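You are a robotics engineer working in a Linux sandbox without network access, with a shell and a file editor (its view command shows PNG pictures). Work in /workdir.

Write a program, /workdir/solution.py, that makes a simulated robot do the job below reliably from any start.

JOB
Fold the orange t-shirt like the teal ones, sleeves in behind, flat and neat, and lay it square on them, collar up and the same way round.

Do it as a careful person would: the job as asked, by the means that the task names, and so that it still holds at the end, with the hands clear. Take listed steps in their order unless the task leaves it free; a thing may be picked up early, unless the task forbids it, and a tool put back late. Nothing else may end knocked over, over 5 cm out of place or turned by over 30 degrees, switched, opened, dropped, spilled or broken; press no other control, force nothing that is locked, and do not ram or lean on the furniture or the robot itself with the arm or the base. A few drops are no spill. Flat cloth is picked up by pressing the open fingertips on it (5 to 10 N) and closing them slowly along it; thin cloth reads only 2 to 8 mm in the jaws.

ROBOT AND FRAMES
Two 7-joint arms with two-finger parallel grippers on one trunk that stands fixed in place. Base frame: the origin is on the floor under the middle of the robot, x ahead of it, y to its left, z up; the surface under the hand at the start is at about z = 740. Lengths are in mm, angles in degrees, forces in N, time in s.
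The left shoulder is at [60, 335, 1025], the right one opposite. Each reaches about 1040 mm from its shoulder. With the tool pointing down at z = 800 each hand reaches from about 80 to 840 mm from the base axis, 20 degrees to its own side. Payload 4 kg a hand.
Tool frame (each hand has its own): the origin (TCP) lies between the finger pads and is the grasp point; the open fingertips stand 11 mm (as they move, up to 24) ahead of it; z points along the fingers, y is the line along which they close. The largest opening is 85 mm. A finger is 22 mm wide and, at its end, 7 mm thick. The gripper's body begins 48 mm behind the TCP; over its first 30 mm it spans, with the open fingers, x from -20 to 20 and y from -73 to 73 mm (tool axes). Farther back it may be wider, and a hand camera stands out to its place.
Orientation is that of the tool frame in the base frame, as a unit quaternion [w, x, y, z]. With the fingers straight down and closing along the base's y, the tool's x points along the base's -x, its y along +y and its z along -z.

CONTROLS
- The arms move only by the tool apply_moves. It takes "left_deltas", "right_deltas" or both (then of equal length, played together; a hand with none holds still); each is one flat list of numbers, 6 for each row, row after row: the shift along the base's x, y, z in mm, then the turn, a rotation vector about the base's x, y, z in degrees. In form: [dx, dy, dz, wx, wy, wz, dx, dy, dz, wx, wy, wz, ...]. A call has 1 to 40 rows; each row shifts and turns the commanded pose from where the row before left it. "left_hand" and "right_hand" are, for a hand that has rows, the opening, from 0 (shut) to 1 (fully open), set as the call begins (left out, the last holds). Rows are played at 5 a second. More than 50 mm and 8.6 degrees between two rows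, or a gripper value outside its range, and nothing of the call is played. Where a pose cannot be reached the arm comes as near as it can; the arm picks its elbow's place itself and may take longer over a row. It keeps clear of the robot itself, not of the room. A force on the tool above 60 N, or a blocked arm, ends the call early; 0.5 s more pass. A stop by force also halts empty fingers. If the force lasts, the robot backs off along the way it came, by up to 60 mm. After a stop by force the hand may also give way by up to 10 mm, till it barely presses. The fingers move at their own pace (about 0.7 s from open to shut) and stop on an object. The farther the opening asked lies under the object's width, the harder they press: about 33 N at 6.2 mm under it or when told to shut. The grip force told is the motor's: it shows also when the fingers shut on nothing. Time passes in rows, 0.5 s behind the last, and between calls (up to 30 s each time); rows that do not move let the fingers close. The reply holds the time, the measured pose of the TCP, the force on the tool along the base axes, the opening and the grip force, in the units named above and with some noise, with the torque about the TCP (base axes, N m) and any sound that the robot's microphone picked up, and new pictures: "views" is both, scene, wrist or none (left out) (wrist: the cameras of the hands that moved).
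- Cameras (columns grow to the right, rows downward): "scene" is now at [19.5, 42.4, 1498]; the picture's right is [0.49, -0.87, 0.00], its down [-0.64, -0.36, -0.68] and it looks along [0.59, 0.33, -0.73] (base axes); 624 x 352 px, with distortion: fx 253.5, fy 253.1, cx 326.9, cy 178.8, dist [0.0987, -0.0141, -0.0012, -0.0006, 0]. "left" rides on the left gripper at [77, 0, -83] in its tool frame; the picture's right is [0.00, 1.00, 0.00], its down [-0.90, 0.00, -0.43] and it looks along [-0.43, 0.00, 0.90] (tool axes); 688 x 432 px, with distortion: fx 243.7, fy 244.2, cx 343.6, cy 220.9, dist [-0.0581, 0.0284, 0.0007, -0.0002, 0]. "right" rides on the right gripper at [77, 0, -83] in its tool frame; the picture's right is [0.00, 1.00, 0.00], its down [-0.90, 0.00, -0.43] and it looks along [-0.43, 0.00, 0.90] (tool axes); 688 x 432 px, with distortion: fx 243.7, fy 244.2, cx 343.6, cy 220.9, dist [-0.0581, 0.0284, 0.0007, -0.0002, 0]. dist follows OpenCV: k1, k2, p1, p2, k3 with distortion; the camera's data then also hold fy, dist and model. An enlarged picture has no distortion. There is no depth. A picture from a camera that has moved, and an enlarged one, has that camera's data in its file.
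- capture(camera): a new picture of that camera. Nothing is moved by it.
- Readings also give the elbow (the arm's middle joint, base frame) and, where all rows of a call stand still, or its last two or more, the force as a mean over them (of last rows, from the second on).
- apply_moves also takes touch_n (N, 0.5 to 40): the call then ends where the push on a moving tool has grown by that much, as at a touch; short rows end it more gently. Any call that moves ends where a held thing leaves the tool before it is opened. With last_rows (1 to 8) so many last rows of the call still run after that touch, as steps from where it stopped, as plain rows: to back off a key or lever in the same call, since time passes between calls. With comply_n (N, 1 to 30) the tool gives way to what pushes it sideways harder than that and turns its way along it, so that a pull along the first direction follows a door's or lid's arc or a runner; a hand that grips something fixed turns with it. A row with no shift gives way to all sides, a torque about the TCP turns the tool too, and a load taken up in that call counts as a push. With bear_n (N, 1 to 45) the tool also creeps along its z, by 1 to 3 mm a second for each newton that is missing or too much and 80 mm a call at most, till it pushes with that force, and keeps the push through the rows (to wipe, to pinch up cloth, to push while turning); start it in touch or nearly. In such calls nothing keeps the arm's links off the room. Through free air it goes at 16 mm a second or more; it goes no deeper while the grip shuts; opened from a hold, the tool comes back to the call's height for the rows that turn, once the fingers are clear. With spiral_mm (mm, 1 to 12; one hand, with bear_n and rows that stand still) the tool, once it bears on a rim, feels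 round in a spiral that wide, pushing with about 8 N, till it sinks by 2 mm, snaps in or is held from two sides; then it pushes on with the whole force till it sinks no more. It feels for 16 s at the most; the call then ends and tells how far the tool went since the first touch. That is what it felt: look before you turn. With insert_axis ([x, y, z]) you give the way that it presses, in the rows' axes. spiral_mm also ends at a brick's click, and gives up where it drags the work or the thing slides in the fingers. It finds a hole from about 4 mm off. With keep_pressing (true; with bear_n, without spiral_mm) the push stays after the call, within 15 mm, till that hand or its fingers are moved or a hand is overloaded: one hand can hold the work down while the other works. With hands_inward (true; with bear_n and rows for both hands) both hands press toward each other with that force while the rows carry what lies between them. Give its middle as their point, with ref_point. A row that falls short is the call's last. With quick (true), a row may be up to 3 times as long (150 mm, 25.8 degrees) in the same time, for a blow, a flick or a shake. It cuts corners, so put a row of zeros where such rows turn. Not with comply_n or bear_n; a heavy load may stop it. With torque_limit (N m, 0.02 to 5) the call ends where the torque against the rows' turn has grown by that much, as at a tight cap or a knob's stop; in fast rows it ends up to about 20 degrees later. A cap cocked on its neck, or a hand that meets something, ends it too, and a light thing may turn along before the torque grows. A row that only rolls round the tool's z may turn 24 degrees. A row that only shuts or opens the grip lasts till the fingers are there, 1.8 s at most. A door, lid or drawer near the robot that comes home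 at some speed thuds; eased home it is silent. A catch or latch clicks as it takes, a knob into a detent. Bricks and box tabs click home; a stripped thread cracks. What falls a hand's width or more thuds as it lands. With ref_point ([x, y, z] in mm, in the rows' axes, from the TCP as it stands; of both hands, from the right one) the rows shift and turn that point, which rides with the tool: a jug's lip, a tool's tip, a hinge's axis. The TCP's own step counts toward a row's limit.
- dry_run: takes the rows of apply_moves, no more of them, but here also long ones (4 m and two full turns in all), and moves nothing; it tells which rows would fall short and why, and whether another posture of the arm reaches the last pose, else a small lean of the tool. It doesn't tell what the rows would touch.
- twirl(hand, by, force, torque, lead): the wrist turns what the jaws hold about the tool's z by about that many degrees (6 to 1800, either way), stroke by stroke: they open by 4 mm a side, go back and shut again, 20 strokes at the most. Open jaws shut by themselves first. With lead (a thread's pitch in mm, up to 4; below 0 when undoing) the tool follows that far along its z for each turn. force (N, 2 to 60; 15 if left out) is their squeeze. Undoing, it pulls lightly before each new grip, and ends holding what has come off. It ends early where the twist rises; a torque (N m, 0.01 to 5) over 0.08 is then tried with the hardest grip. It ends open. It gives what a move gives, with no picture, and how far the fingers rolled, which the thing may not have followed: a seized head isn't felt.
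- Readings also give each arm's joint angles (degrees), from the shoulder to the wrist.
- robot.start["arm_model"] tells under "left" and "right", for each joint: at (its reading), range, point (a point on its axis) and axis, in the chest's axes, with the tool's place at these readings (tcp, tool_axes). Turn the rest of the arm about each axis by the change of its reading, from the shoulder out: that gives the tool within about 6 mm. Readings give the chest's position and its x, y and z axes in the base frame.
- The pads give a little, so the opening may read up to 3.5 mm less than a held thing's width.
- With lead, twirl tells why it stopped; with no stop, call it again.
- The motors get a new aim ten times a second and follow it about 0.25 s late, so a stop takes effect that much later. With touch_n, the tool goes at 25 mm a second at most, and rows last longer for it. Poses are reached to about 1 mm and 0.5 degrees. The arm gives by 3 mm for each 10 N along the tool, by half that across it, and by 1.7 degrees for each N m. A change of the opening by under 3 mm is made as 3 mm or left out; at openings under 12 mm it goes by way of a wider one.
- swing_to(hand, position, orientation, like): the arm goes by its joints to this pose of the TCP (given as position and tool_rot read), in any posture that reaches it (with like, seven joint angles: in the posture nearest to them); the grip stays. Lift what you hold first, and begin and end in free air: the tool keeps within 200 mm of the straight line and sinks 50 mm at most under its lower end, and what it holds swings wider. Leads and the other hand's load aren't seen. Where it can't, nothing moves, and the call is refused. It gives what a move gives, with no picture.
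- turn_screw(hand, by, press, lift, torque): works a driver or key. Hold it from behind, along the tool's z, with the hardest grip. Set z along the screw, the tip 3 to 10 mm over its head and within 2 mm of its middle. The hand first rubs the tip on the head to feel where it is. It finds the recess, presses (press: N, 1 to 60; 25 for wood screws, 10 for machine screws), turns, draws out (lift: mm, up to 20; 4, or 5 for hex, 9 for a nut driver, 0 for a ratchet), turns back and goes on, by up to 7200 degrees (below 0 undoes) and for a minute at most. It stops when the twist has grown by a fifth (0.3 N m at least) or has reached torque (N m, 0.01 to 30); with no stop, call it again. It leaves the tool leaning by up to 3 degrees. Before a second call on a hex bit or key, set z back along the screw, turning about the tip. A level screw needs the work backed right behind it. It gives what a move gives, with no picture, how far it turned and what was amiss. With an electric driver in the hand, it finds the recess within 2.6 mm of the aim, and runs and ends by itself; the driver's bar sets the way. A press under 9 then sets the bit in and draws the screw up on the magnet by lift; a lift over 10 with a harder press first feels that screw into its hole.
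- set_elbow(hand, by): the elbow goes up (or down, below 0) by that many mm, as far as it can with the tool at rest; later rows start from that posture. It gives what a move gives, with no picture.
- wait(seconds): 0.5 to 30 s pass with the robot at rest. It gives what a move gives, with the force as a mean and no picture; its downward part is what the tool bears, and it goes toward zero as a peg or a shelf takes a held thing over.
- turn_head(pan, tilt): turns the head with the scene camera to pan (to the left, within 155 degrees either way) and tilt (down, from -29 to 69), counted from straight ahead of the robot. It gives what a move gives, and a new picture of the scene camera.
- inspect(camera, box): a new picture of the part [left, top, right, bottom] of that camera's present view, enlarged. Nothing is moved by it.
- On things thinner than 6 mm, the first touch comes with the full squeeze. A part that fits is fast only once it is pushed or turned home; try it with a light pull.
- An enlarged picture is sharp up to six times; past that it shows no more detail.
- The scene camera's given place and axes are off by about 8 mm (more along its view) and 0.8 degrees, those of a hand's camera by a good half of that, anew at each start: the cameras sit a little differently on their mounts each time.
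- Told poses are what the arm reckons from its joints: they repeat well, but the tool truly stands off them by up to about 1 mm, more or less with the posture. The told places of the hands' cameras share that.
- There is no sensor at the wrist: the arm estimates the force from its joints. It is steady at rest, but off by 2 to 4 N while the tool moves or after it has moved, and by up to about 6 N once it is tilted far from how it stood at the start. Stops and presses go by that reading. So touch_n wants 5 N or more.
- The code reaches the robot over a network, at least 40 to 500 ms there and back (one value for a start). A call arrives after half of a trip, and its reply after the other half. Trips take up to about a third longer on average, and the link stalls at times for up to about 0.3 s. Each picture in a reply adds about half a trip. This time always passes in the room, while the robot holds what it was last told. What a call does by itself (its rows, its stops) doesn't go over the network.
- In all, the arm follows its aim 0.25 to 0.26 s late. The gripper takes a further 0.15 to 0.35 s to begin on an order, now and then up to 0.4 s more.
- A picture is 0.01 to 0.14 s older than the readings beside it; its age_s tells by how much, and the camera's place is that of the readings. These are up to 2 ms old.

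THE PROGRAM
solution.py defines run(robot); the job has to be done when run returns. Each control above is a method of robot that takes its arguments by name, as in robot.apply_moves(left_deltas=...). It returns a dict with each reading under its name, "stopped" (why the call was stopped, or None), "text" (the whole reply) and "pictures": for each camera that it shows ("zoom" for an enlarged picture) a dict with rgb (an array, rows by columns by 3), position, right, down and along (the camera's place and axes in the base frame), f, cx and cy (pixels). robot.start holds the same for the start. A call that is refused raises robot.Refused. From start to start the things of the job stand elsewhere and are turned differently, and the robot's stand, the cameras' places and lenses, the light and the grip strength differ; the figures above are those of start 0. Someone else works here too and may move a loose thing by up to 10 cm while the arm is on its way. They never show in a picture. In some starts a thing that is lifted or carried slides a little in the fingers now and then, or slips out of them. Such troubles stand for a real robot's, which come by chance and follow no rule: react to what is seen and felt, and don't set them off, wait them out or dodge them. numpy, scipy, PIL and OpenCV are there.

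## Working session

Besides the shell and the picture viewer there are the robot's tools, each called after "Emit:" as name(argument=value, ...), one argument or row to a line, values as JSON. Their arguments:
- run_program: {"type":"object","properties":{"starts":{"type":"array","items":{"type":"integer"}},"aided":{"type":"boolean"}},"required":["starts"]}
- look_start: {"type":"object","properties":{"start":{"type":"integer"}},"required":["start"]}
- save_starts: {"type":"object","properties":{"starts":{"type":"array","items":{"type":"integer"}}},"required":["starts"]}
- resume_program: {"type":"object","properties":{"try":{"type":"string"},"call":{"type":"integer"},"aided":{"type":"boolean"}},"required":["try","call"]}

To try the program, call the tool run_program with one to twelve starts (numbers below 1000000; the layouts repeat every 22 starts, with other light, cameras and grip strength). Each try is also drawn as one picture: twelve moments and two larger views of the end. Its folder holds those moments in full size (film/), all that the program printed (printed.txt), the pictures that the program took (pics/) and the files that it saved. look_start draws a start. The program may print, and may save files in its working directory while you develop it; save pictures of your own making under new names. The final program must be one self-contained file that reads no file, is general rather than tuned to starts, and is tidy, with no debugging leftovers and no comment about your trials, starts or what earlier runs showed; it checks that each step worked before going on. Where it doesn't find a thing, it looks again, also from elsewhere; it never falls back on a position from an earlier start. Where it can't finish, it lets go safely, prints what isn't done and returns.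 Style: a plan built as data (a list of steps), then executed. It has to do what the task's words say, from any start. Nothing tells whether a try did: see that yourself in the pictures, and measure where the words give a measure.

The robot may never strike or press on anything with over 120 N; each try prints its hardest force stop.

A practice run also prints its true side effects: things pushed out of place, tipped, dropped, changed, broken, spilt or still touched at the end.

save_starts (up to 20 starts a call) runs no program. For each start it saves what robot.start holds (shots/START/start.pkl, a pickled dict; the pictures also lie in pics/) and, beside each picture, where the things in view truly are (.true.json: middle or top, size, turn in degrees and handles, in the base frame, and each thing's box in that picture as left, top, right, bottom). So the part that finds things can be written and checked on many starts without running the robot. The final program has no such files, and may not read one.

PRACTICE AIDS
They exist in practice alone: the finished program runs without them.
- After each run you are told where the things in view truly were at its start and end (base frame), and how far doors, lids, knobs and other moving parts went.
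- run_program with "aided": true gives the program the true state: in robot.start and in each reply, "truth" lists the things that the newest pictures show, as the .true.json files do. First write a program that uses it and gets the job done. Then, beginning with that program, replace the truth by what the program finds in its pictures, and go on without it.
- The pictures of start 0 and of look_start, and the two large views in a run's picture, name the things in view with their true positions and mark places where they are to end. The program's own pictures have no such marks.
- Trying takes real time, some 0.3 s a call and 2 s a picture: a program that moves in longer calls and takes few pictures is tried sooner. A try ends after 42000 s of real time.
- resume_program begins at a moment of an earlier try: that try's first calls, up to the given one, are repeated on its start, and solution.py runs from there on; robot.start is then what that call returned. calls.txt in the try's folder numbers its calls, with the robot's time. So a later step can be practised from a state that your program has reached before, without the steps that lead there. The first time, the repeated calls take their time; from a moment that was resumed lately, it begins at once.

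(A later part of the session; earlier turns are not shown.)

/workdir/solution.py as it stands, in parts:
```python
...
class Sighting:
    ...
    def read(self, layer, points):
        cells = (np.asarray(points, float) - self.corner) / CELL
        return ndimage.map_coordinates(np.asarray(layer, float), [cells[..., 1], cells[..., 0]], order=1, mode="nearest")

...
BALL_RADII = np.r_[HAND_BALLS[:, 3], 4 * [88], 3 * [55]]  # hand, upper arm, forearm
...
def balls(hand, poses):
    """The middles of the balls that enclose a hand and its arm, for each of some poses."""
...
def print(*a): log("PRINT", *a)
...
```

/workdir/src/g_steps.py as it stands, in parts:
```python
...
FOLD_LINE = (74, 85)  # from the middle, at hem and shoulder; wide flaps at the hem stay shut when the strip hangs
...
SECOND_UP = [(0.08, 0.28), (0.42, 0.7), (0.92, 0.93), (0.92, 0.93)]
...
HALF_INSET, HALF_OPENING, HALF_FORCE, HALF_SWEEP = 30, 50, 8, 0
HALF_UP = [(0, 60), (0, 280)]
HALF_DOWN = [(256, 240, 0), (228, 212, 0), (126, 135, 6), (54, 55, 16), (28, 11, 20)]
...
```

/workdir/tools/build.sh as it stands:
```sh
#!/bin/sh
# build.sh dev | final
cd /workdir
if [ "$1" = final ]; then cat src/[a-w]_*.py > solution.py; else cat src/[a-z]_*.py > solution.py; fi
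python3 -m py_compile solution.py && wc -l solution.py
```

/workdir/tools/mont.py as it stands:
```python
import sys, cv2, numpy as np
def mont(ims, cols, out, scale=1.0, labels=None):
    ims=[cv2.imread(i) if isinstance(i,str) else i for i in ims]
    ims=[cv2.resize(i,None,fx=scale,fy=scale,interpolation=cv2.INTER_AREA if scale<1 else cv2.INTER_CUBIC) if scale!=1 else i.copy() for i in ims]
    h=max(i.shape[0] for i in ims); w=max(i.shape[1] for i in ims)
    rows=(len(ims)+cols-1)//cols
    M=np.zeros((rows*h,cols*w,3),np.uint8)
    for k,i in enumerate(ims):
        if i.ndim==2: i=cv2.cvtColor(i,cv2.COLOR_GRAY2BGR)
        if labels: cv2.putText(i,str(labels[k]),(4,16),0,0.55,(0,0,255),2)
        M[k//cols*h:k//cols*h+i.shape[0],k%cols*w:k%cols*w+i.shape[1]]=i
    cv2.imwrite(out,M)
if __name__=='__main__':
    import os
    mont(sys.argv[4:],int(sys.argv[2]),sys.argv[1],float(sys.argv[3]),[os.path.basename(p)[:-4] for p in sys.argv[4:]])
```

```bash
cd /workdir; grep -B3 "would meet" runs/016_start{0,11,20}/log.txt | grep "mv" | sed -E 's/ F\[[^]]*\] w[0-9.]+//g; s/\[[0-9]+s /[/' | cut -c1-170; python3 - <<'EOF'
import sys,types,pickle,numpy as np
S=types.ModuleType('S'); sys.modules['S']=S; exec(open('/workdir/solution.py').read(),S.__dict__)
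for l,r in (([582,-435,0,-43,32,-30],[759,-348,0,-18,4,-1]),([775,180,0,-15,23,-6],[397,273,0,-15,-8,2]),([415,-407,0,-25,16,-8],[520,-434,0,-15,-6,2])):
  for z in (0,40,90,140):
    L,Rr=np.array(l,float),np.array(r,float); L[2]=Rr[2]=740+z
    a,b=S.balls('left',[L])[0],S.balls('right',[Rr])[0]
    g=S.cdist(a,b)-S.BALL_RADII[:,None]-S.BALL_RADII
    print(z,g.min().round(),np.unravel_index(g.argmin(),g.shape),end='; ')
  print()
EOF
```

```text
runs/016_start0/log.txt-#23 [t=39.1] mv10 l:[712,471,141,16,6,-6] j3=-3 e-10 r:[432,405,145,43,20,30] j3=-5 e-18 
runs/016_start0/log.txt-#24 [t=40.9] mv2 l:[669,461,140,16,0,0] j3=1 e-2 r:[473,417,145,43,20,30] j3=-8 e-22 
runs/016_start0/log.txt-#64 [t=135.2] mv2 l:[776,181,89,-15,23,-12] j3=-16 e-48 r:[397,272,90,-15,-8,16] j3=1 e-2 
runs/016_start0/log.txt-#80 [t=168.3] mv2 l:[774,181,89,-15,23,-12] j3=-19 e-59 r:[397,271,90,-15,-8,16] j3=0 e-3 
runs/016_start0/log.txt-#97 [t=206.1] mv2 l:[775,182,91,-15,23,-12] j3=-2 e-8 r:[397,272,90,-15,-8,16] j3=1 e-2 
runs/016_start11/log.txt-#23 [t=37.0] mv9 l:[534,-453,149,-48,23,-39] j3=3 e1 r:[806,-351,141,-20,18,6] j3=-1 e-7 
runs/016_start11/log.txt-#24 [t=38.2] mv2 l:[578,-436,146,-49,23,-39] j3=-0 e-5 r:[763,-366,140,-20,4,0] j3=3 e0 
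runs/016_start11/log.txt-#96 [t=194.2] mv11 l:[329,-384,125,-25,16,-30] j3=-10 e-35 r:[610,-457,126,-15,6,6] j3=8 e18 
runs/016_start11/log.txt-#97 [t=196.2] mv3 l:[415,-409,90,-26,22,-24] j3=-9 e-29 r:[520,-439,89,-15,0,0] j3=12 e29 
runs/016_start11/log.txt-#111 [t=220.3] mv3 l:[416,-408,89,-25,22,-24] j3=4 e4 r:[520,-437,89,-15,0,0] j3=9 e20 
runs/016_start11/log.txt-#123 [t=239.0] mv11 l:[328,-384,125,-25,16,-30] j3=-11 e-36 r:[610,-457,126,-15,6,6] j3=-1 e-5 
runs/016_start11/log.txt-#124 [t=240.9] mv3 l:[416,-407,90,-26,22,-24] j3=-8 e-26 r:[519,-436,89,-15,0,0] j3=3 e5 
runs/016_start20/log.txt-#23 [t=43.5] mv9 l:[537,-436,147,-40,26,-40] j3=-3 e-14 r:[805,-327,141,-13,18,0] j3=8 e13 
runs/016_start20/log.txt-#24 [t=44.5] mv2 l:[579,-419,147,-40,32,-34] j3=5 e5 r:[760,-346,141,-13,10,-1] j3=8 e13 
runs/016_start20/log.txt-#32 [t=59.5] mv9 l:[534,-436,146,-40,26,-40] j3=-7 e-21 r:[805,-328,140,-16,18,0] j3=15 e30 
runs/016_start20/log.txt-#33 [t=60.6] mv2 l:[583,-417,147,-40,32,-34] j3=0 e-4 r:[761,-347,142,-16,10,-1] j3=16 e31 
runs/016_start20/log.txt-#41 [t=75.9] mv9 l:[535,-435,147,-39,26,-40] j3=-11 e-31 r:[804,-329,139,-17,18,0] j3=22 e46 
runs/016_start20/log.txt-#42 [t=77.0] mv2 l:[580,-418,147,-40,32,-34] j3=-5 e-16 r:[759,-346,143,-16,10,-1] j3=24 e49 
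0 54.0 (19, 16); 40 33.0 (12, 16); 90 7.0 (12, 16); 140 -18.0 (12, 16); 
0 15.0 (16, 19); 40 -0.0 (18, 12); 90 -21.0 (18, 12); 140 -44.0 (18, 12); 
0 12.0 (6, 4); 40 11.0 (12, 15); 90 5.0 (12, 15); 140 -12.0 (12, 16); 
```

```bash
cd /workdir
cat > src/y_exp.py <<'EOF'
P.update(cap=290)
VARIANTS = {k: {} for k in range(22)}
VARIANTS[2] = dict(SECOND_UP=[(0.08, 0.28), (0.42, 0.75), (0.85, 1.12), (0.85, 1.12)])
VARIANTS[4] = dict(HALF_DOWN=[(256, 240, 0), (228, 212, 0), (126, 135, 0), (54, 55, 0), (24, 11, 0)], HALF_SWEEP=12)
VARIANTS[5] = dict(HALF_UP=[(0, 60), (60, 280)])
VARIANTS[6] = dict(HALF_INSET=34, HALF_OPENING=44)
VARIANTS[13] = dict(FOLD_LINE=(70, 82))
EOF
sh tools/build.sh
```

```text
1601 solution.py
```

Emit:
run_program(
  starts=[0,3,11,16,20,1,2,4,5,6,9,13],
  aided=true,
)

```text
start 0: the program ran to its end; ended at 248 s after 107 calls; force stops 0; side effects: none; picture: runs/017_start0/film.png
truly, at the start (base frame, mm): orange t-shirt middle [577.0, 426.0, 775.0], its own corners (two of the hem, then the upper outer ends) [[574.0, 380.0, 743.0], [588.0, 419.0, 741.0], [656.0, 458.0, 741.0], [472.0, 425.0, 741.0]], the middle of its top edge [572.0, 481.0, 746.0], 21% lying open; folded teal t-shirt middle [637.0, -76.0, 771.0], turned -66.0 degrees; folded teal t-shirt middle [644.0, -69.0, 750.0], turned -68.0 degrees
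truly, at the end (base frame, mm): orange t-shirt middle [633.0, -80.0, 796.0], its own corners (two of the hem, then the upper outer ends) [[704.0, -20.0, 787.0], [744.0, -102.0, 786.0], [681.0, -23.0, 797.0], [682.0, -85.0, 787.0]], the middle of its top edge [732.0, -40.0, 783.0], 28% lying open
t 247.8 real 3689 open hem first second onto_pile

start 3: the program ran to its end; ended at 311 s after 140 calls; force stops 0; side effects: none; picture: runs/017_start3/film.png
truly, at the start (base frame, mm): orange t-shirt middle [561.0, -367.0, 775.0], its own corners (two of the hem, then the upper outer ends) [[572.0, -412.0, 743.0], [574.0, -370.0, 741.0], [627.0, -313.0, 741.0], [461.0, -399.0, 741.0]], the middle of its top edge [540.0, -315.0, 746.0], 20% lying open; folded teal t-shirt middle [614.0, -637.0, 771.0], turned -67.0 degrees; folded teal t-shirt middle [621.0, -630.0, 750.0], turned -70.0 degrees
truly, at the end (base frame, mm): orange t-shirt middle [591.0, -631.0, 799.0], its own corners (two of the hem, then the upper outer ends) [[642.0, -579.0, 787.0], [704.0, -674.0, 798.0], [637.0, -596.0, 798.0], [637.0, -647.0, 787.0]], the middle of its top edge [685.0, -601.0, 783.0], 24% lying open; folded teal t-shirt middle [614.0, -637.0, 771.0], turned -67.0 degrees; folded teal t-shirt middle [621.0, -630.0, 750.0], turned -70.0 degrees
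t 311.2 real 4297 open !(a move ended early (stopped in row 11 (left hand):) ?shirt open open hem first second onto_pile Halt('time cap')

start 11: the program ran to its end; ended at 303 s after 130 calls; force stops 0; side effects: none; picture: runs/017_start11/film.png
truly, at the start (base frame, mm): orange t-shirt middle [665.0, -389.0, 775.0], its own corners (two of the hem, then the upper outer ends) [[662.0, -343.0, 743.0], [654.0, -384.0, 741.0], [591.0, -432.0, 741.0], [769.0, -374.0, 741.0]], the middle of its top edge [677.0, -443.0, 746.0], 21% lying open; folded teal t-shirt middle [569.0, -14.0, 771.0], turned 114.0 degrees; folded teal t-shirt middle [561.0, -20.0, 750.0], turned 111.0 degrees
truly, at the end (base frame, mm): orange t-shirt middle [459.0, -424.0, 749.0], its own corners (two of the hem, then the upper outer ends) [[502.0, -204.0, 742.0], [438.0, -202.0, 742.0], [431.0, -517.0, 749.0], [477.0, -553.0, 741.0]], the middle of its top edge [430.0, -620.0, 742.0], 47% lying open
t 302.8 real 4035 open hem first open hem first second Halt('time cap')

start 16: the program ran to its end; ended at 292 s after 142 calls; force stops 0; side effects: none; picture: runs/017_start16/film.png
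truly, at the start (base frame, mm): orange t-shirt middle [579.0, -344.0, 775.0], its own corners (two of the hem, then the upper outer ends) [[582.0, -390.0, 743.0], [591.0, -349.0, 741.0], [652.0, -301.0, 741.0], [475.0, -360.0, 741.0]], the middle of its top edge [566.0, -290.0, 746.0], 21% lying open
truly, at the end (base frame, mm): orange t-shirt middle [484.0, -711.0, 796.0], its own corners (two of the hem, then the upper outer ends) [[565.0, -616.0, 758.0], [555.0, -686.0, 792.0], [518.0, -663.0, 802.0], [531.0, -693.0, 811.0]], the middle of its top edge [579.0, -672.0, 789.0], 26% lying open; folded teal t-shirt middle [500.0, -735.0, 771.0], turned -82.0 degrees
t 291.7 real 3904 open hem first second onto_pile shake !(no cloth in the right hand) ?shirt shake !(no cloth in the right hand) ?shirt Halt('time cap')

start 20: the program ran to its end; ended at 320 s after 135 calls; force stops 0; side effects: none; picture: runs/017_start20/film.png
truly, at the start (base frame, mm): orange t-shirt middle [662.0, -381.0, 775.0], its own corners (two of the hem, then the upper outer ends) [[654.0, -336.0, 743.0], [650.0, -377.0, 741.0], [592.0, -431.0, 741.0], [764.0, -356.0, 741.0]], the middle of its top edge [679.0, -433.0, 746.0], 20% lying open; folded teal t-shirt middle [608.0, 85.0, 771.0], turned 88.0 degrees; folded teal t-shirt middle [598.0, 84.0, 750.0], turned 85.0 degrees
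truly, at the end (base frame, mm): orange t-shirt middle [557.0, -284.0, 746.0], its own corners (two of the hem, then the upper outer ends) [[360.0, -468.0, 742.0], [343.0, -153.0, 742.0], [667.0, -42.0, 742.0], [666.0, -515.0, 741.0]], the middle of its top edge [584.0, -276.0, 742.0], 72% lying open
t 319.1 real 4149 open !(a move ended early (stopped in row 9 (left hand): ) ?shirt open hem open shake open open Halt('time cap')

start 1: the program ran to its end; ended at 304 s after 153 calls; force stops 0; side effects: none; picture: runs/017_start1/film.png
truly, at the start (base frame, mm): orange t-shirt middle [484.0, -248.0, 775.0], its own corners (two of the hem, then the upper outer ends) [[494.0, -293.0, 743.0], [497.0, -251.0, 741.0], [551.0, -195.0, 741.0], [384.0, -278.0, 741.0]], the middle of its top edge [464.0, -196.0, 746.0], 21% lying open; folded teal t-shirt middle [373.0, -551.0, 771.0], turned -83.0 degrees; folded teal t-shirt middle [385.0, -541.0, 750.0], turned -85.0 degrees
truly, at the end (base frame, mm): orange t-shirt middle [370.0, -549.0, 796.0], its own corners (two of the hem, then the upper outer ends) [[454.0, -493.0, 786.0], [459.0, -571.0, 787.0], [440.0, -519.0, 799.0], [414.0, -568.0, 794.0]], the middle of its top edge [475.0, -535.0, 783.0], 27% lying open; folded teal t-shirt middle [373.0, -551.0, 771.0], turned -83.0 degrees; folded teal t-shirt middle [385.0, -541.0, 750.0], turned -85.0 degrees
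t 304.1 real 3726 open hem first second onto_pile shake !(no cloth in the right hand) ?shirt shake !(no cloth in the right hand) ?shirt shake !(no cloth in the right hand) Halt('time cap')

start 2: the program ran to its end; ended at 295 s after 138 calls; force stops 0; side effects: none; picture: runs/017_start2/film.png
truly, at the start (base frame, mm): orange t-shirt middle [522.0, 23.0, 775.0], its own corners (two of the hem, then the upper outer ends) [[534.0, -21.0, 743.0], [535.0, 20.0, 741.0], [587.0, 78.0, 741.0], [423.0, -10.0, 741.0]], the middle of its top edge [501.0, 74.0, 746.0], 21% lying open; folded teal t-shirt middle [393.0, -397.0, 771.0], turned -68.0 degrees; folded teal t-shirt middle [401.0, -389.0, 750.0], turned -71.0 degrees
truly, at the end (base frame, mm): orange t-shirt middle [381.0, -400.0, 798.0], its own corners (two of the hem, then the upper outer ends) [[442.0, -332.0, 799.0], [462.0, -398.0, 785.0], [418.0, -336.0, 802.0], [400.0, -409.0, 794.0]], the middle of its top edge [489.0, -365.0, 783.0], 26% lying open; folded teal t-shirt middle [393.0, -397.0, 771.0], turned -68.0 degrees
t 293.8 real 3345 open hem first second onto_pile shake !(no cloth in the right hand) ?shirt shake !(no cloth in the right hand) ?shirt Halt('time cap')

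start 4: the program ran to its end; ended at 235 s after 105 calls; force stops 0; side effects: none; picture: runs/017_start4/film.png
truly, at the start (base frame, mm): orange t-shirt middle [495.0, 115.0, 775.0], its own corners (two of the hem, then the upper outer ends) [[510.0, 71.0, 743.0], [508.0, 113.0, 741.0], [556.0, 175.0, 741.0], [399.0, 75.0, 741.0]], the middle of its top edge [470.0, 164.0, 746.0], 21% lying open; folded teal t-shirt middle [443.0, -260.0, 771.0], turned -100.0 degrees; folded teal t-shirt middle [453.0, -262.0, 750.0], turned -103.0 degrees
truly, at the end (base frame, mm): orange t-shirt middle [429.0, -258.0, 797.0], its own corners (two of the hem, then the upper outer ends) [[512.0, -253.0, 784.0], [506.0, -318.0, 785.0], [481.0, -234.0, 795.0], [457.0, -289.0, 789.0]], the middle of its top edge [539.0, -294.0, 783.0], 27% lying open; folded teal t-shirt middle [443.0, -260.0, 771.0], turned -100.0 degrees
t 235.4 real 3178 open hem first second onto_pile

start 5: the program ran to its end; ended at 245 s after 104 calls; force stops 0; side effects: none; picture: runs/017_start5/film.png
truly, at the start (base frame, mm): orange t-shirt middle [589.0, -52.0, 775.0], its own corners (two of the hem, then the upper outer ends) [[586.0, -98.0, 743.0], [600.0, -59.0, 741.0], [668.0, -19.0, 741.0], [484.0, -54.0, 741.0]], the middle of its top edge [584.0, 3.0, 746.0], 20% lying open; folded teal t-shirt middle [563.0, -445.0, 771.0], turned -63.0 degrees; folded teal t-shirt middle [570.0, -440.0, 750.0], turned -66.0 degrees
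truly, at the end (base frame, mm): orange t-shirt middle [557.0, -447.0, 796.0], its own corners (two of the hem, then the upper outer ends) [[611.0, -356.0, 786.0], [655.0, -445.0, 790.0], [606.0, -411.0, 788.0], [609.0, -443.0, 786.0]], the middle of its top edge [654.0, -399.0, 785.0], 27% lying open; folded teal t-shirt middle [563.0, -445.0, 771.0], turned -63.0 degrees
t 244.4 real 3280 open hem first second onto_pile

start 6: the program ran to its end; ended at 309 s after 133 calls; force stops 0; side effects: none; picture: runs/017_start6/film.png
truly, at the start (base frame, mm): orange t-shirt middle [544.0, -128.0, 775.0], its own corners (two of the hem, then the upper outer ends) [[548.0, -174.0, 743.0], [557.0, -133.0, 741.0], [618.0, -85.0, 741.0], [441.0, -143.0, 741.0]], the middle of its top edge [532.0, -74.0, 746.0], 21% lying open; folded teal t-shirt middle [539.0, -402.0, 771.0], turned -95.0 degrees; folded teal t-shirt middle [549.0, -404.0, 750.0], turned -98.0 degrees
truly, at the end (base frame, mm): orange t-shirt middle [536.0, -395.0, 796.0], its own corners (two of the hem, then the upper outer ends) [[618.0, -366.0, 788.0], [620.0, -443.0, 785.0], [596.0, -365.0, 796.0], [572.0, -415.0, 791.0]], the middle of its top edge [648.0, -407.0, 783.0], 27% lying open; folded teal t-shirt middle [539.0, -402.0, 771.0], turned -95.0 degrees; folded teal t-shirt middle [549.0, -404.0, 750.0], turned -98.0 degrees
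t 308.6 real 3890 open hem first second onto_pile shake !(no cloth in the right hand) ?shirt shake !(no cloth in the right hand) Halt('time cap')

start 9: the program ran to its end; ended at 242 s after 100 calls; force stops 0; side effects: none; picture: runs/017_start9/film.png
truly, at the start (base frame, mm): orange t-shirt middle [587.0, -131.0, 775.0], its own corners (two of the hem, then the upper outer ends) [[583.0, -177.0, 743.0], [598.0, -138.0, 741.0], [667.0, -100.0, 741.0], [482.0, -129.0, 741.0]], the middle of its top edge [584.0, -75.0, 746.0], 21% lying open; folded teal t-shirt middle [610.0, -425.0, 771.0], turned -118.0 degrees; folded teal t-shirt middle [618.0, -421.0, 750.0], turned -121.0 degrees
truly, at the end (base frame, mm): orange t-shirt middle [609.0, -422.0, 796.0], its own corners (two of the hem, then the upper outer ends) [[710.0, -425.0, 786.0], [674.0, -497.0, 788.0], [687.0, -417.0, 800.0], [641.0, -462.0, 790.0]], the middle of its top edge [701.0, -473.0, 783.0], 27% lying open
t 242.1 real 3535 open hem first second onto_pile

start 13: the program ran to its end; ended at 264 s after 102 calls; force stops 0; side effects: none; picture: runs/017_start13/film.png
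truly, at the start (base frame, mm): orange t-shirt middle [399.0, 56.0, 775.0], its own corners (two of the hem, then the upper outer ends) [[406.0, 10.0, 743.0], [411.0, 51.0, 741.0], [469.0, 104.0, 741.0], [297.0, 33.0, 741.0]], the middle of its top edge [383.0, 109.0, 746.0], 21% lying open; folded teal t-shirt middle [368.0, -247.0, 771.0], turned -91.0 degrees; folded teal t-shirt middle [378.0, -244.0, 750.0], turned -93.0 degrees
truly, at the end (base frame, mm): orange t-shirt middle [362.0, -246.0, 798.0], its own corners (two of the hem, then the upper outer ends) [[448.0, -198.0, 786.0], [437.0, -300.0, 790.0], [405.0, -290.0, 795.0], [411.0, -255.0, 794.0]], the middle of its top edge [476.0, -250.0, 783.0], 27% lying open
t 263.9 real 3388 open hem first second onto_pile
```

```bash
cd /workdir; cat tools/ends.py tools/strips.py tools/off.py tools/looks.py tools/rows.py; python3 tools/ends.py 017
```

```text
"""last look of each run over the pile"""
exec(open('/workdir/tools/looks.py').read().split("if __name__")[0])
ims=[];L=[]
for d in sorted((os.path.basename(p) for a in sys.argv[1:] for p in glob.glob(f'/workdir/runs/{a}*')),key=lambda d:int(d.split('start')[1])):
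  for r in recs(d):
    T=Box(np.array(r['pile'][0]),r['pile'][1],np.array([189,229.]))
    if T.outside(r['near'])>0: continue
    s=Sighting(r['zview'],'orange',r['near'],792); o=T.local(s.outline); b=Box.around(s.outline)
    print(d,r['path'][-6:-4],o.min(0),o.max(0),'size',np.sort(b.size),'turn %.0f fill %.2f'%(wrap(b.angle-T.angle,90),s.area/b.size.prod()),'print',len(s.print),T.local(s.print.mean(0)) if len(s.print) else '',r['truth'] and r['truth']['top_z'])
    ims.append(show(s,792,150,2.2,angle=T.angle,centre=T.origin,polys=[T.corners()],tips=False,outline=False,gain=1.25)); L.append(d.split('start')[1]+' '+r['path'][-6:-4])
mont(ims,min(6,len(ims)),'/workdir/view/b.png',1,L)
exec(open('/workdir/tools/looks.py').read().split("if __name__")[0])
for d in sorted((os.path.basename(p) for p in glob.glob(f'/workdir/runs/{sys.argv[1]}_*')),key=lambda d:int(d.split('start')[1])):
    out=[]
    for r in recs(d):
        t=r['truth']
        if r['step'] in('hem','first') and t: out.append(f"{r['step']} h{t['top_z']-740:.0f}")
        if r['step']=='second':
            s=Sighting(r['zview'],'orange',r['near']); F=Frame(np.array(r['frame'][0]),r['frame'][1])
            try: w=[[int(F.local(s.edge(F.world((0,y)),F.angle+a))[0]) for a in (90,-90)] for y in (25,210,375)]
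            except Setback: w=None
            out.append(f"strip {w} "+(f"h{t['top_z']-740:.0f} corners {F.local(np.array(t['own_corners'])[:,:2]).round().astype(int).tolist()}" if t else ''))
    print(d.split('start')[1],*out,[l.split(']',1)[1].split()[0] for l in open(f'/workdir/runs/{d}/log.txt') if l.startswith('CHECK')])
import sys,glob,time,os,json,pickle
sys.path.insert(0,'/workdir/tools')
from geo import load
from mont import mont
import types
S=types.ModuleType('S'); sys.modules['S']=S
exec(compile(''.join(open(f).read() for f in sorted(glob.glob('/workdir/src/[a-w]_*.py'))),'/workdir/view/all.py','exec'),S.__dict__)
open('/workdir/view/all.py','w').write(''.join(open(f).read() for f in sorted(glob.glob('/workdir/src/[a-w]_*.py'))))
globals().update({k:v for k,v in S.__dict__.items() if not k.startswith('__')})
np.set_printoptions(precision=1,suppress=True,linewidth=200)
def V(p,m=None,cam=None):
    cam=cam or p[:-4].split('_')[-1]
    return View(cam,load(p),np.zeros(6) if m is None else m[cam])
def show(s,z=744,half=330,scale=1.0,frame=None,marks=(),tips=True,outline=True,angle=0,centre=None,polys=(),gain=1.0):
    """ortho picture of a sighting; `angle` (base heading) is up"""
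    F=Frame(np.array(s.centre if centre is None else centre,float),angle); res=2/scale
    st=np.arange(-half,half,res); xy=F.world(np.stack(np.meshgrid(st,-st),-1))
    im=np.ascontiguousarray(np.clip(s.view.sample(s.view.rgb,xy,z)*gain,0,255).astype(np.uint8)[:,:,::-1])
    px=lambda p:np.int32(np.round((F.local(p)*[1,-1]+half)/res))
    if outline: cv2.polylines(im,[px(s.outline)],True,(255,0,0),1)
    if tips:
        for t in s.tips():
            cv2.line(im,tuple(px(t.place)),tuple(px(t.place+22*unit(t.inward))),(0,0,0),1); cv2.putText(im,'%d'%(100*t.cover),tuple(px(t.place-18*unit(t.inward))+[-8,4]),0,0.35,(0,0,0),1)
    if frame is not None: cv2.polylines(im,[px(frame.world(S.SHIRT))],True,(0,160,0),1)
    for p in polys: cv2.polylines(im,[px(p)],True,(255,0,255),1)
    for k,m in enumerate(marks): cv2.circle(im,tuple(px(np.array(m[:2]))),3,[(0,0,255),(0,0,255),(255,0,255),(255,0,255),(0,255,0)][k%5],-1)
    return im

BIG=Box(np.zeros(2),0,np.array([9000.,9000]))
def Sighting(view,colour,near,z=744,table=BIG): return S.Sighting(view,colour,near,z,table)
exec(open('/workdir/tools/off.py').read())
def rec(p):
    r=pickle.load(open(p,'rb')); r['path']=p
    r['zview']=r['zoom'] and View(r['cam'],r['zoom'],r['mounts'][r['cam']])
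    return r
def recs(d,colour='orange'):
    return [r for r in map(rec,sorted(glob.glob(f'/workdir/runs/{d}/look*.pkl'))) if r['colour']==colour]
if __name__=='__main__':
    import argparse
    a=argparse.ArgumentParser(); a.add_argument('runs',nargs='+'); a.add_argument('-c',type=int,default=6); a.add_argument('-s',type=float,default=1.0); a.add_argument('-H',type=int,default=300); a.add_argument('-o',default=''); a.add_argument('-p',action='store_true')
    a=a.parse_args(); ims=[];L=[]
    for d in a.runs:
        for r in recs(d):
            if a.o and not any(r['step'].startswith(o) for o in a.o.split(',')) or not a.o and r['step']=='survey': continue
            s=Sighting(r['zview'] or r['view'],'orange',r['near']); t=r['truth']
            ims.append(show(s,half=a.H,scale=a.s,marks=t['own_corners'] if t else (),outline=False,tips=not a.p,gain=1.15,centre=Box.around(s.outline).origin)); L.append(r['path'].split('/')[-2].replace('start','')+' '+r['path'][-6:-4]+' '+r['step'][:12])
    mont(ims,a.c,'/workdir/view/a.png',1,L)
"""one row of looks per run"""
exec(open('/workdir/tools/looks.py').read().split("if __name__")[0])
import argparse
a=argparse.ArgumentParser(); a.add_argument('run'); a.add_argument('starts',nargs='*'); a.add_argument('-s',type=float,default=0.8); a.add_argument('-c',type=int,default=8)
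a=a.parse_args(); ims=[];L=[]
for d in [f'{a.run}_start{k}' for k in a.starts] or sorted((os.path.basename(p) for p in glob.glob(f'/workdir/runs/{a.run}_*')),key=lambda d:int(d.split('start')[1])):
    for r in recs(d)[1:]:
        s=Sighting(r['zview'],'orange',r['near']); t=r['truth']
        ims.append(show(s,half=290,scale=a.s,marks=t['own_corners'] if t else (),outline=False,tips=False,gain=1.15,centre=Box.around(s.outline).origin)); L.append(d.split('start')[1]+' '+r['path'][-6:-4]+' '+r['step'][:12])
    while len(ims)%a.c: ims.append(np.zeros((2,2,3),np.uint8)); L.append('')
mont(ims,a.c,'/workdir/view/a.png',1,L)
017_start0 08 [ -99.5 -109.8] [106.4 113.4] size [206.1 222.8] turn -1 fill 0.87 print 1032 [  1.  -24.2] 820.0
017_start1 08 [-107.4 -107. ] [108.4 113.4] size [214.8 220. ] turn -2 fill 0.84 print 839 [ 11.3 -22.9] 819.0
017_start1 09 [-106.9 -106.6] [106.8 113.1] size [213.6 219.4] turn -0 fill 0.84 print 798 [  9.5 -23.4] 819.0
017_start1 10 [-107.3 -106.7] [106.7 112.9] size [212.6 220.5] turn -2 fill 0.83 print 804 [  9.7 -23.2] 819.0
017_start2 08 [ -95.1 -112.3] [ 98.  116.8] size [193.1 229. ] turn 0 fill 0.89 print 1169 [ 24.7 -22.6] 823.0
017_start2 09 [ -95.4 -112.3] [ 96.9 115.8] size [191.7 228.5] turn -1 fill 0.89 print 1121 [ 23.2 -22.9] 823.0
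017_start2 10 [ -95.3 -112.3] [ 97.  115.6] size [191.6 228.4] turn -1 fill 0.89 print 1126 [ 23.4 -22.8] 823.0
017_start3 10 [-111.  -124.7] [ 84.2 111.1] size [200.  218.9] turn 12 fill 0.83 print 812 [  0.4 -41.7] 830.0
017_start4 08 [ -92.  -117.5] [108.2 112.5] size [199.8 229.5] turn -2 fill 0.85 print 1045 [ 18.9 -27.8] 821.0
017_start5 08 [-105.6 -106.4] [106.4 114.1] size [212.  220.5] turn -0 fill 0.85 print 1059 [  5.5 -19.6] 824.0
017_start6 08 [-110.7 -105.7] [100.5 117.8] size [211.5 221.6] turn 1 fill 0.86 print 910 [ 11.5 -20.2] 820.0
017_start6 09 [-110.2 -107. ] [100.5 118.2] size [211.  223.2] turn 2 fill 0.85 print 857 [ 14.1 -18.5] 820.0
017_start9 08 [-106.3 -107.7] [ 99.4 113.7] size [205.6 221.2] turn 0 fill 0.86 print 1014 [ 13.6 -19. ] 822.0
017_start13 08 [ -96.  -110.9] [100.5 117.6] size [196.7 228.1] turn -0 fill 0.87 print 841 [ 12.6 -21.4] 824.0
017_start16 08 [-130.6 -121.9] [ 77.5 104.5] size [189.2 220. ] turn 7 fill 0.88 print 1080 [-15.7 -35. ] 824.0
017_start16 09 [-130.9 -120.6] [ 77.1 103.6] size [190.5 218.7] turn 7 fill 0.88 print 989 [-15.3 -34.2] 824.0
017_start16 10 [-130.9 -120.6] [ 77.5 104. ] size [191.3 219.5] turn 6 fill 0.87 print 972 [-14.7 -34.1] 824.0
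```

```bash
cd /workdir && sed -i "s/if T.outside(r\['near'\])>0: continue/if T.outside(r['near'])>0 or r['step']=='find_shirt': continue/; s/min(6,len(ims))/min(5,len(ims))/" tools/ends.py && sed -i "s/in('hem','first')/in('lay_by_hem','fold_first_side')/; s/=='second'/=='fold_second_side'/; s/l.split('\]',1)\[1\].split()\[0\]/' '.join(l.split()[1:])/" tools/strips.py && python3 tools/ends.py 017 >/dev/null; python3 tools/strips.py 017; python3 tools/rows.py 017 0 1 2 4 5 6 -s 0.9 -c 7
```

```text
0 lay_by_hem h31 fold_first_side h22 strip [[-65, 82], [-72, 89], [-74, 93]] h27 corners [[5, 7], [9, 6], [-19, 350], [31, 340]] ['486.0 18 943 [ -1.6 296.3]', '328.0 8 1029 [ 1.5 301.4]', '170.0 7 1106 [ 6.8 305.5]']
1 lay_by_hem h29 fold_first_side h22 strip [[-70, 81], [-74, 86], [-75, 93]] h32 corners [[-8, 3], [5, 7], [-22, 358], [78, 339]] ['486.0 16 726 [ 3.5 293.8]', '328.0 9 794 [ 4.2 299.6]', '170.0 8 927 [ 5. 305.8]']
2 lay_by_hem h34 fold_first_side h26 strip [[-77, 84], [-76, 88], [-75, 88]] h25 corners [[-34, 4], [10, 16], [-28, 353], [65, 344]] ['486.0 16 694 [ 7. 291.6]', '328.0 16 847 [ 15.1 300.4]', '170.0 8 999 [ 19.3 305.2]']
3 lay_by_hem h39 fold_first_side h26 strip [[-68, 83], [-69, 87], [-75, 90]] h28 corners [[13, 14], [8, 0], [-4, 345], [63, 364]] ['486.0 8 903 [ -1.3 294. ]', '328.0 19 975 [ 4.8 300.3]', '170.0 10 952 [ 10.7 307.2]']
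4 lay_by_hem h32 fold_first_side h23 strip [[-68, 83], [-68, 86], [-68, 91]] h27 corners [[2, 9], [7, 2], [-4, 346], [73, 354]] ['486.0 8 767 [ 4.4 295.1]', '328.0 13 1049 [ 7.8 304.5]', '170.0 12 1036 [ 11.8 309.1]']
5 lay_by_hem h30 fold_first_side h20 strip [[-74, 80], [-78, 82], [-86, 87]] h25 corners [[-2, 8], [10, 5], [-19, 349], [76, 342]] ['486.0 17 851 [ -1.5 294.4]', '328.0 9 995 [ -2.1 303.8]', '170.0 12 1130 [ -3.7 309.6]']
6 lay_by_hem h31 fold_first_side h23 strip [[-71, 77], [-76, 83], [-78, 91]] h25 corners [[-7, 8], [-5, 7], [-10, 352], [69, 346]] ['486.0 12 677 [ 5.9 293.8]', '328.0 11 947 [ 7.4 300.4]', '170.0 7 1052 [ 12.8 305.6]']
9 lay_by_hem h26 fold_first_side h21 strip [[-79, 77], [-73, 81], [-75, 87]] h27 corners [[-18, 3], [-5, 12], [-12, 353], [70, 328]] ['486.0 17 917 [ -2.7 296.6]', '328.0 13 943 [ 0.4 301.8]', '170.0 6 1079 [ 4.3 307.9]']
11 lay_by_hem h32 fold_first_side h30 lay_by_hem h32 fold_first_side h31 strip [[-80, 79], [-86, 75], [-92, 73]] h29 corners [[1, 7], [64, 20], [-5, 328], [-58, 352]] ['486.0 15 780 [ 4.9 293.9]', '328.0 27 974 [ -3.3 299.1]', '486.0 27 911 [ 6. 291.9]', '328.0 13 1013 [ 2.3 300.9]', '170.0 12 1042 [ -5.1 304.6]']
13 lay_by_hem h32 fold_first_side h25 strip [[-63, 76], [-69, 81], [-72, 85]] h31 corners [[5, 7], [6, 8], [72, 348], [17, 357]] ['486.0 15 692 [ 4.9 292.1]', '325.0 11 888 [ 5.9 300.5]', '164.0 6 908 [ 8.1 304.5]']
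16 lay_by_hem h31 fold_first_side h24 strip [[-79, 70], [-82, 72], [-87, 76]] h26 corners [[-11, 0], [-4, 16], [-55, 356], [9, 326]] ['486.0 16 785 [ 3.5 296.4]', '328.0 25 979 [ -5.4 302.2]', '170.0 11 1137 [-11.9 311.9]']
20 lay_by_hem h37 ['486.0 38 721 [ -7.9 291.8]']
```

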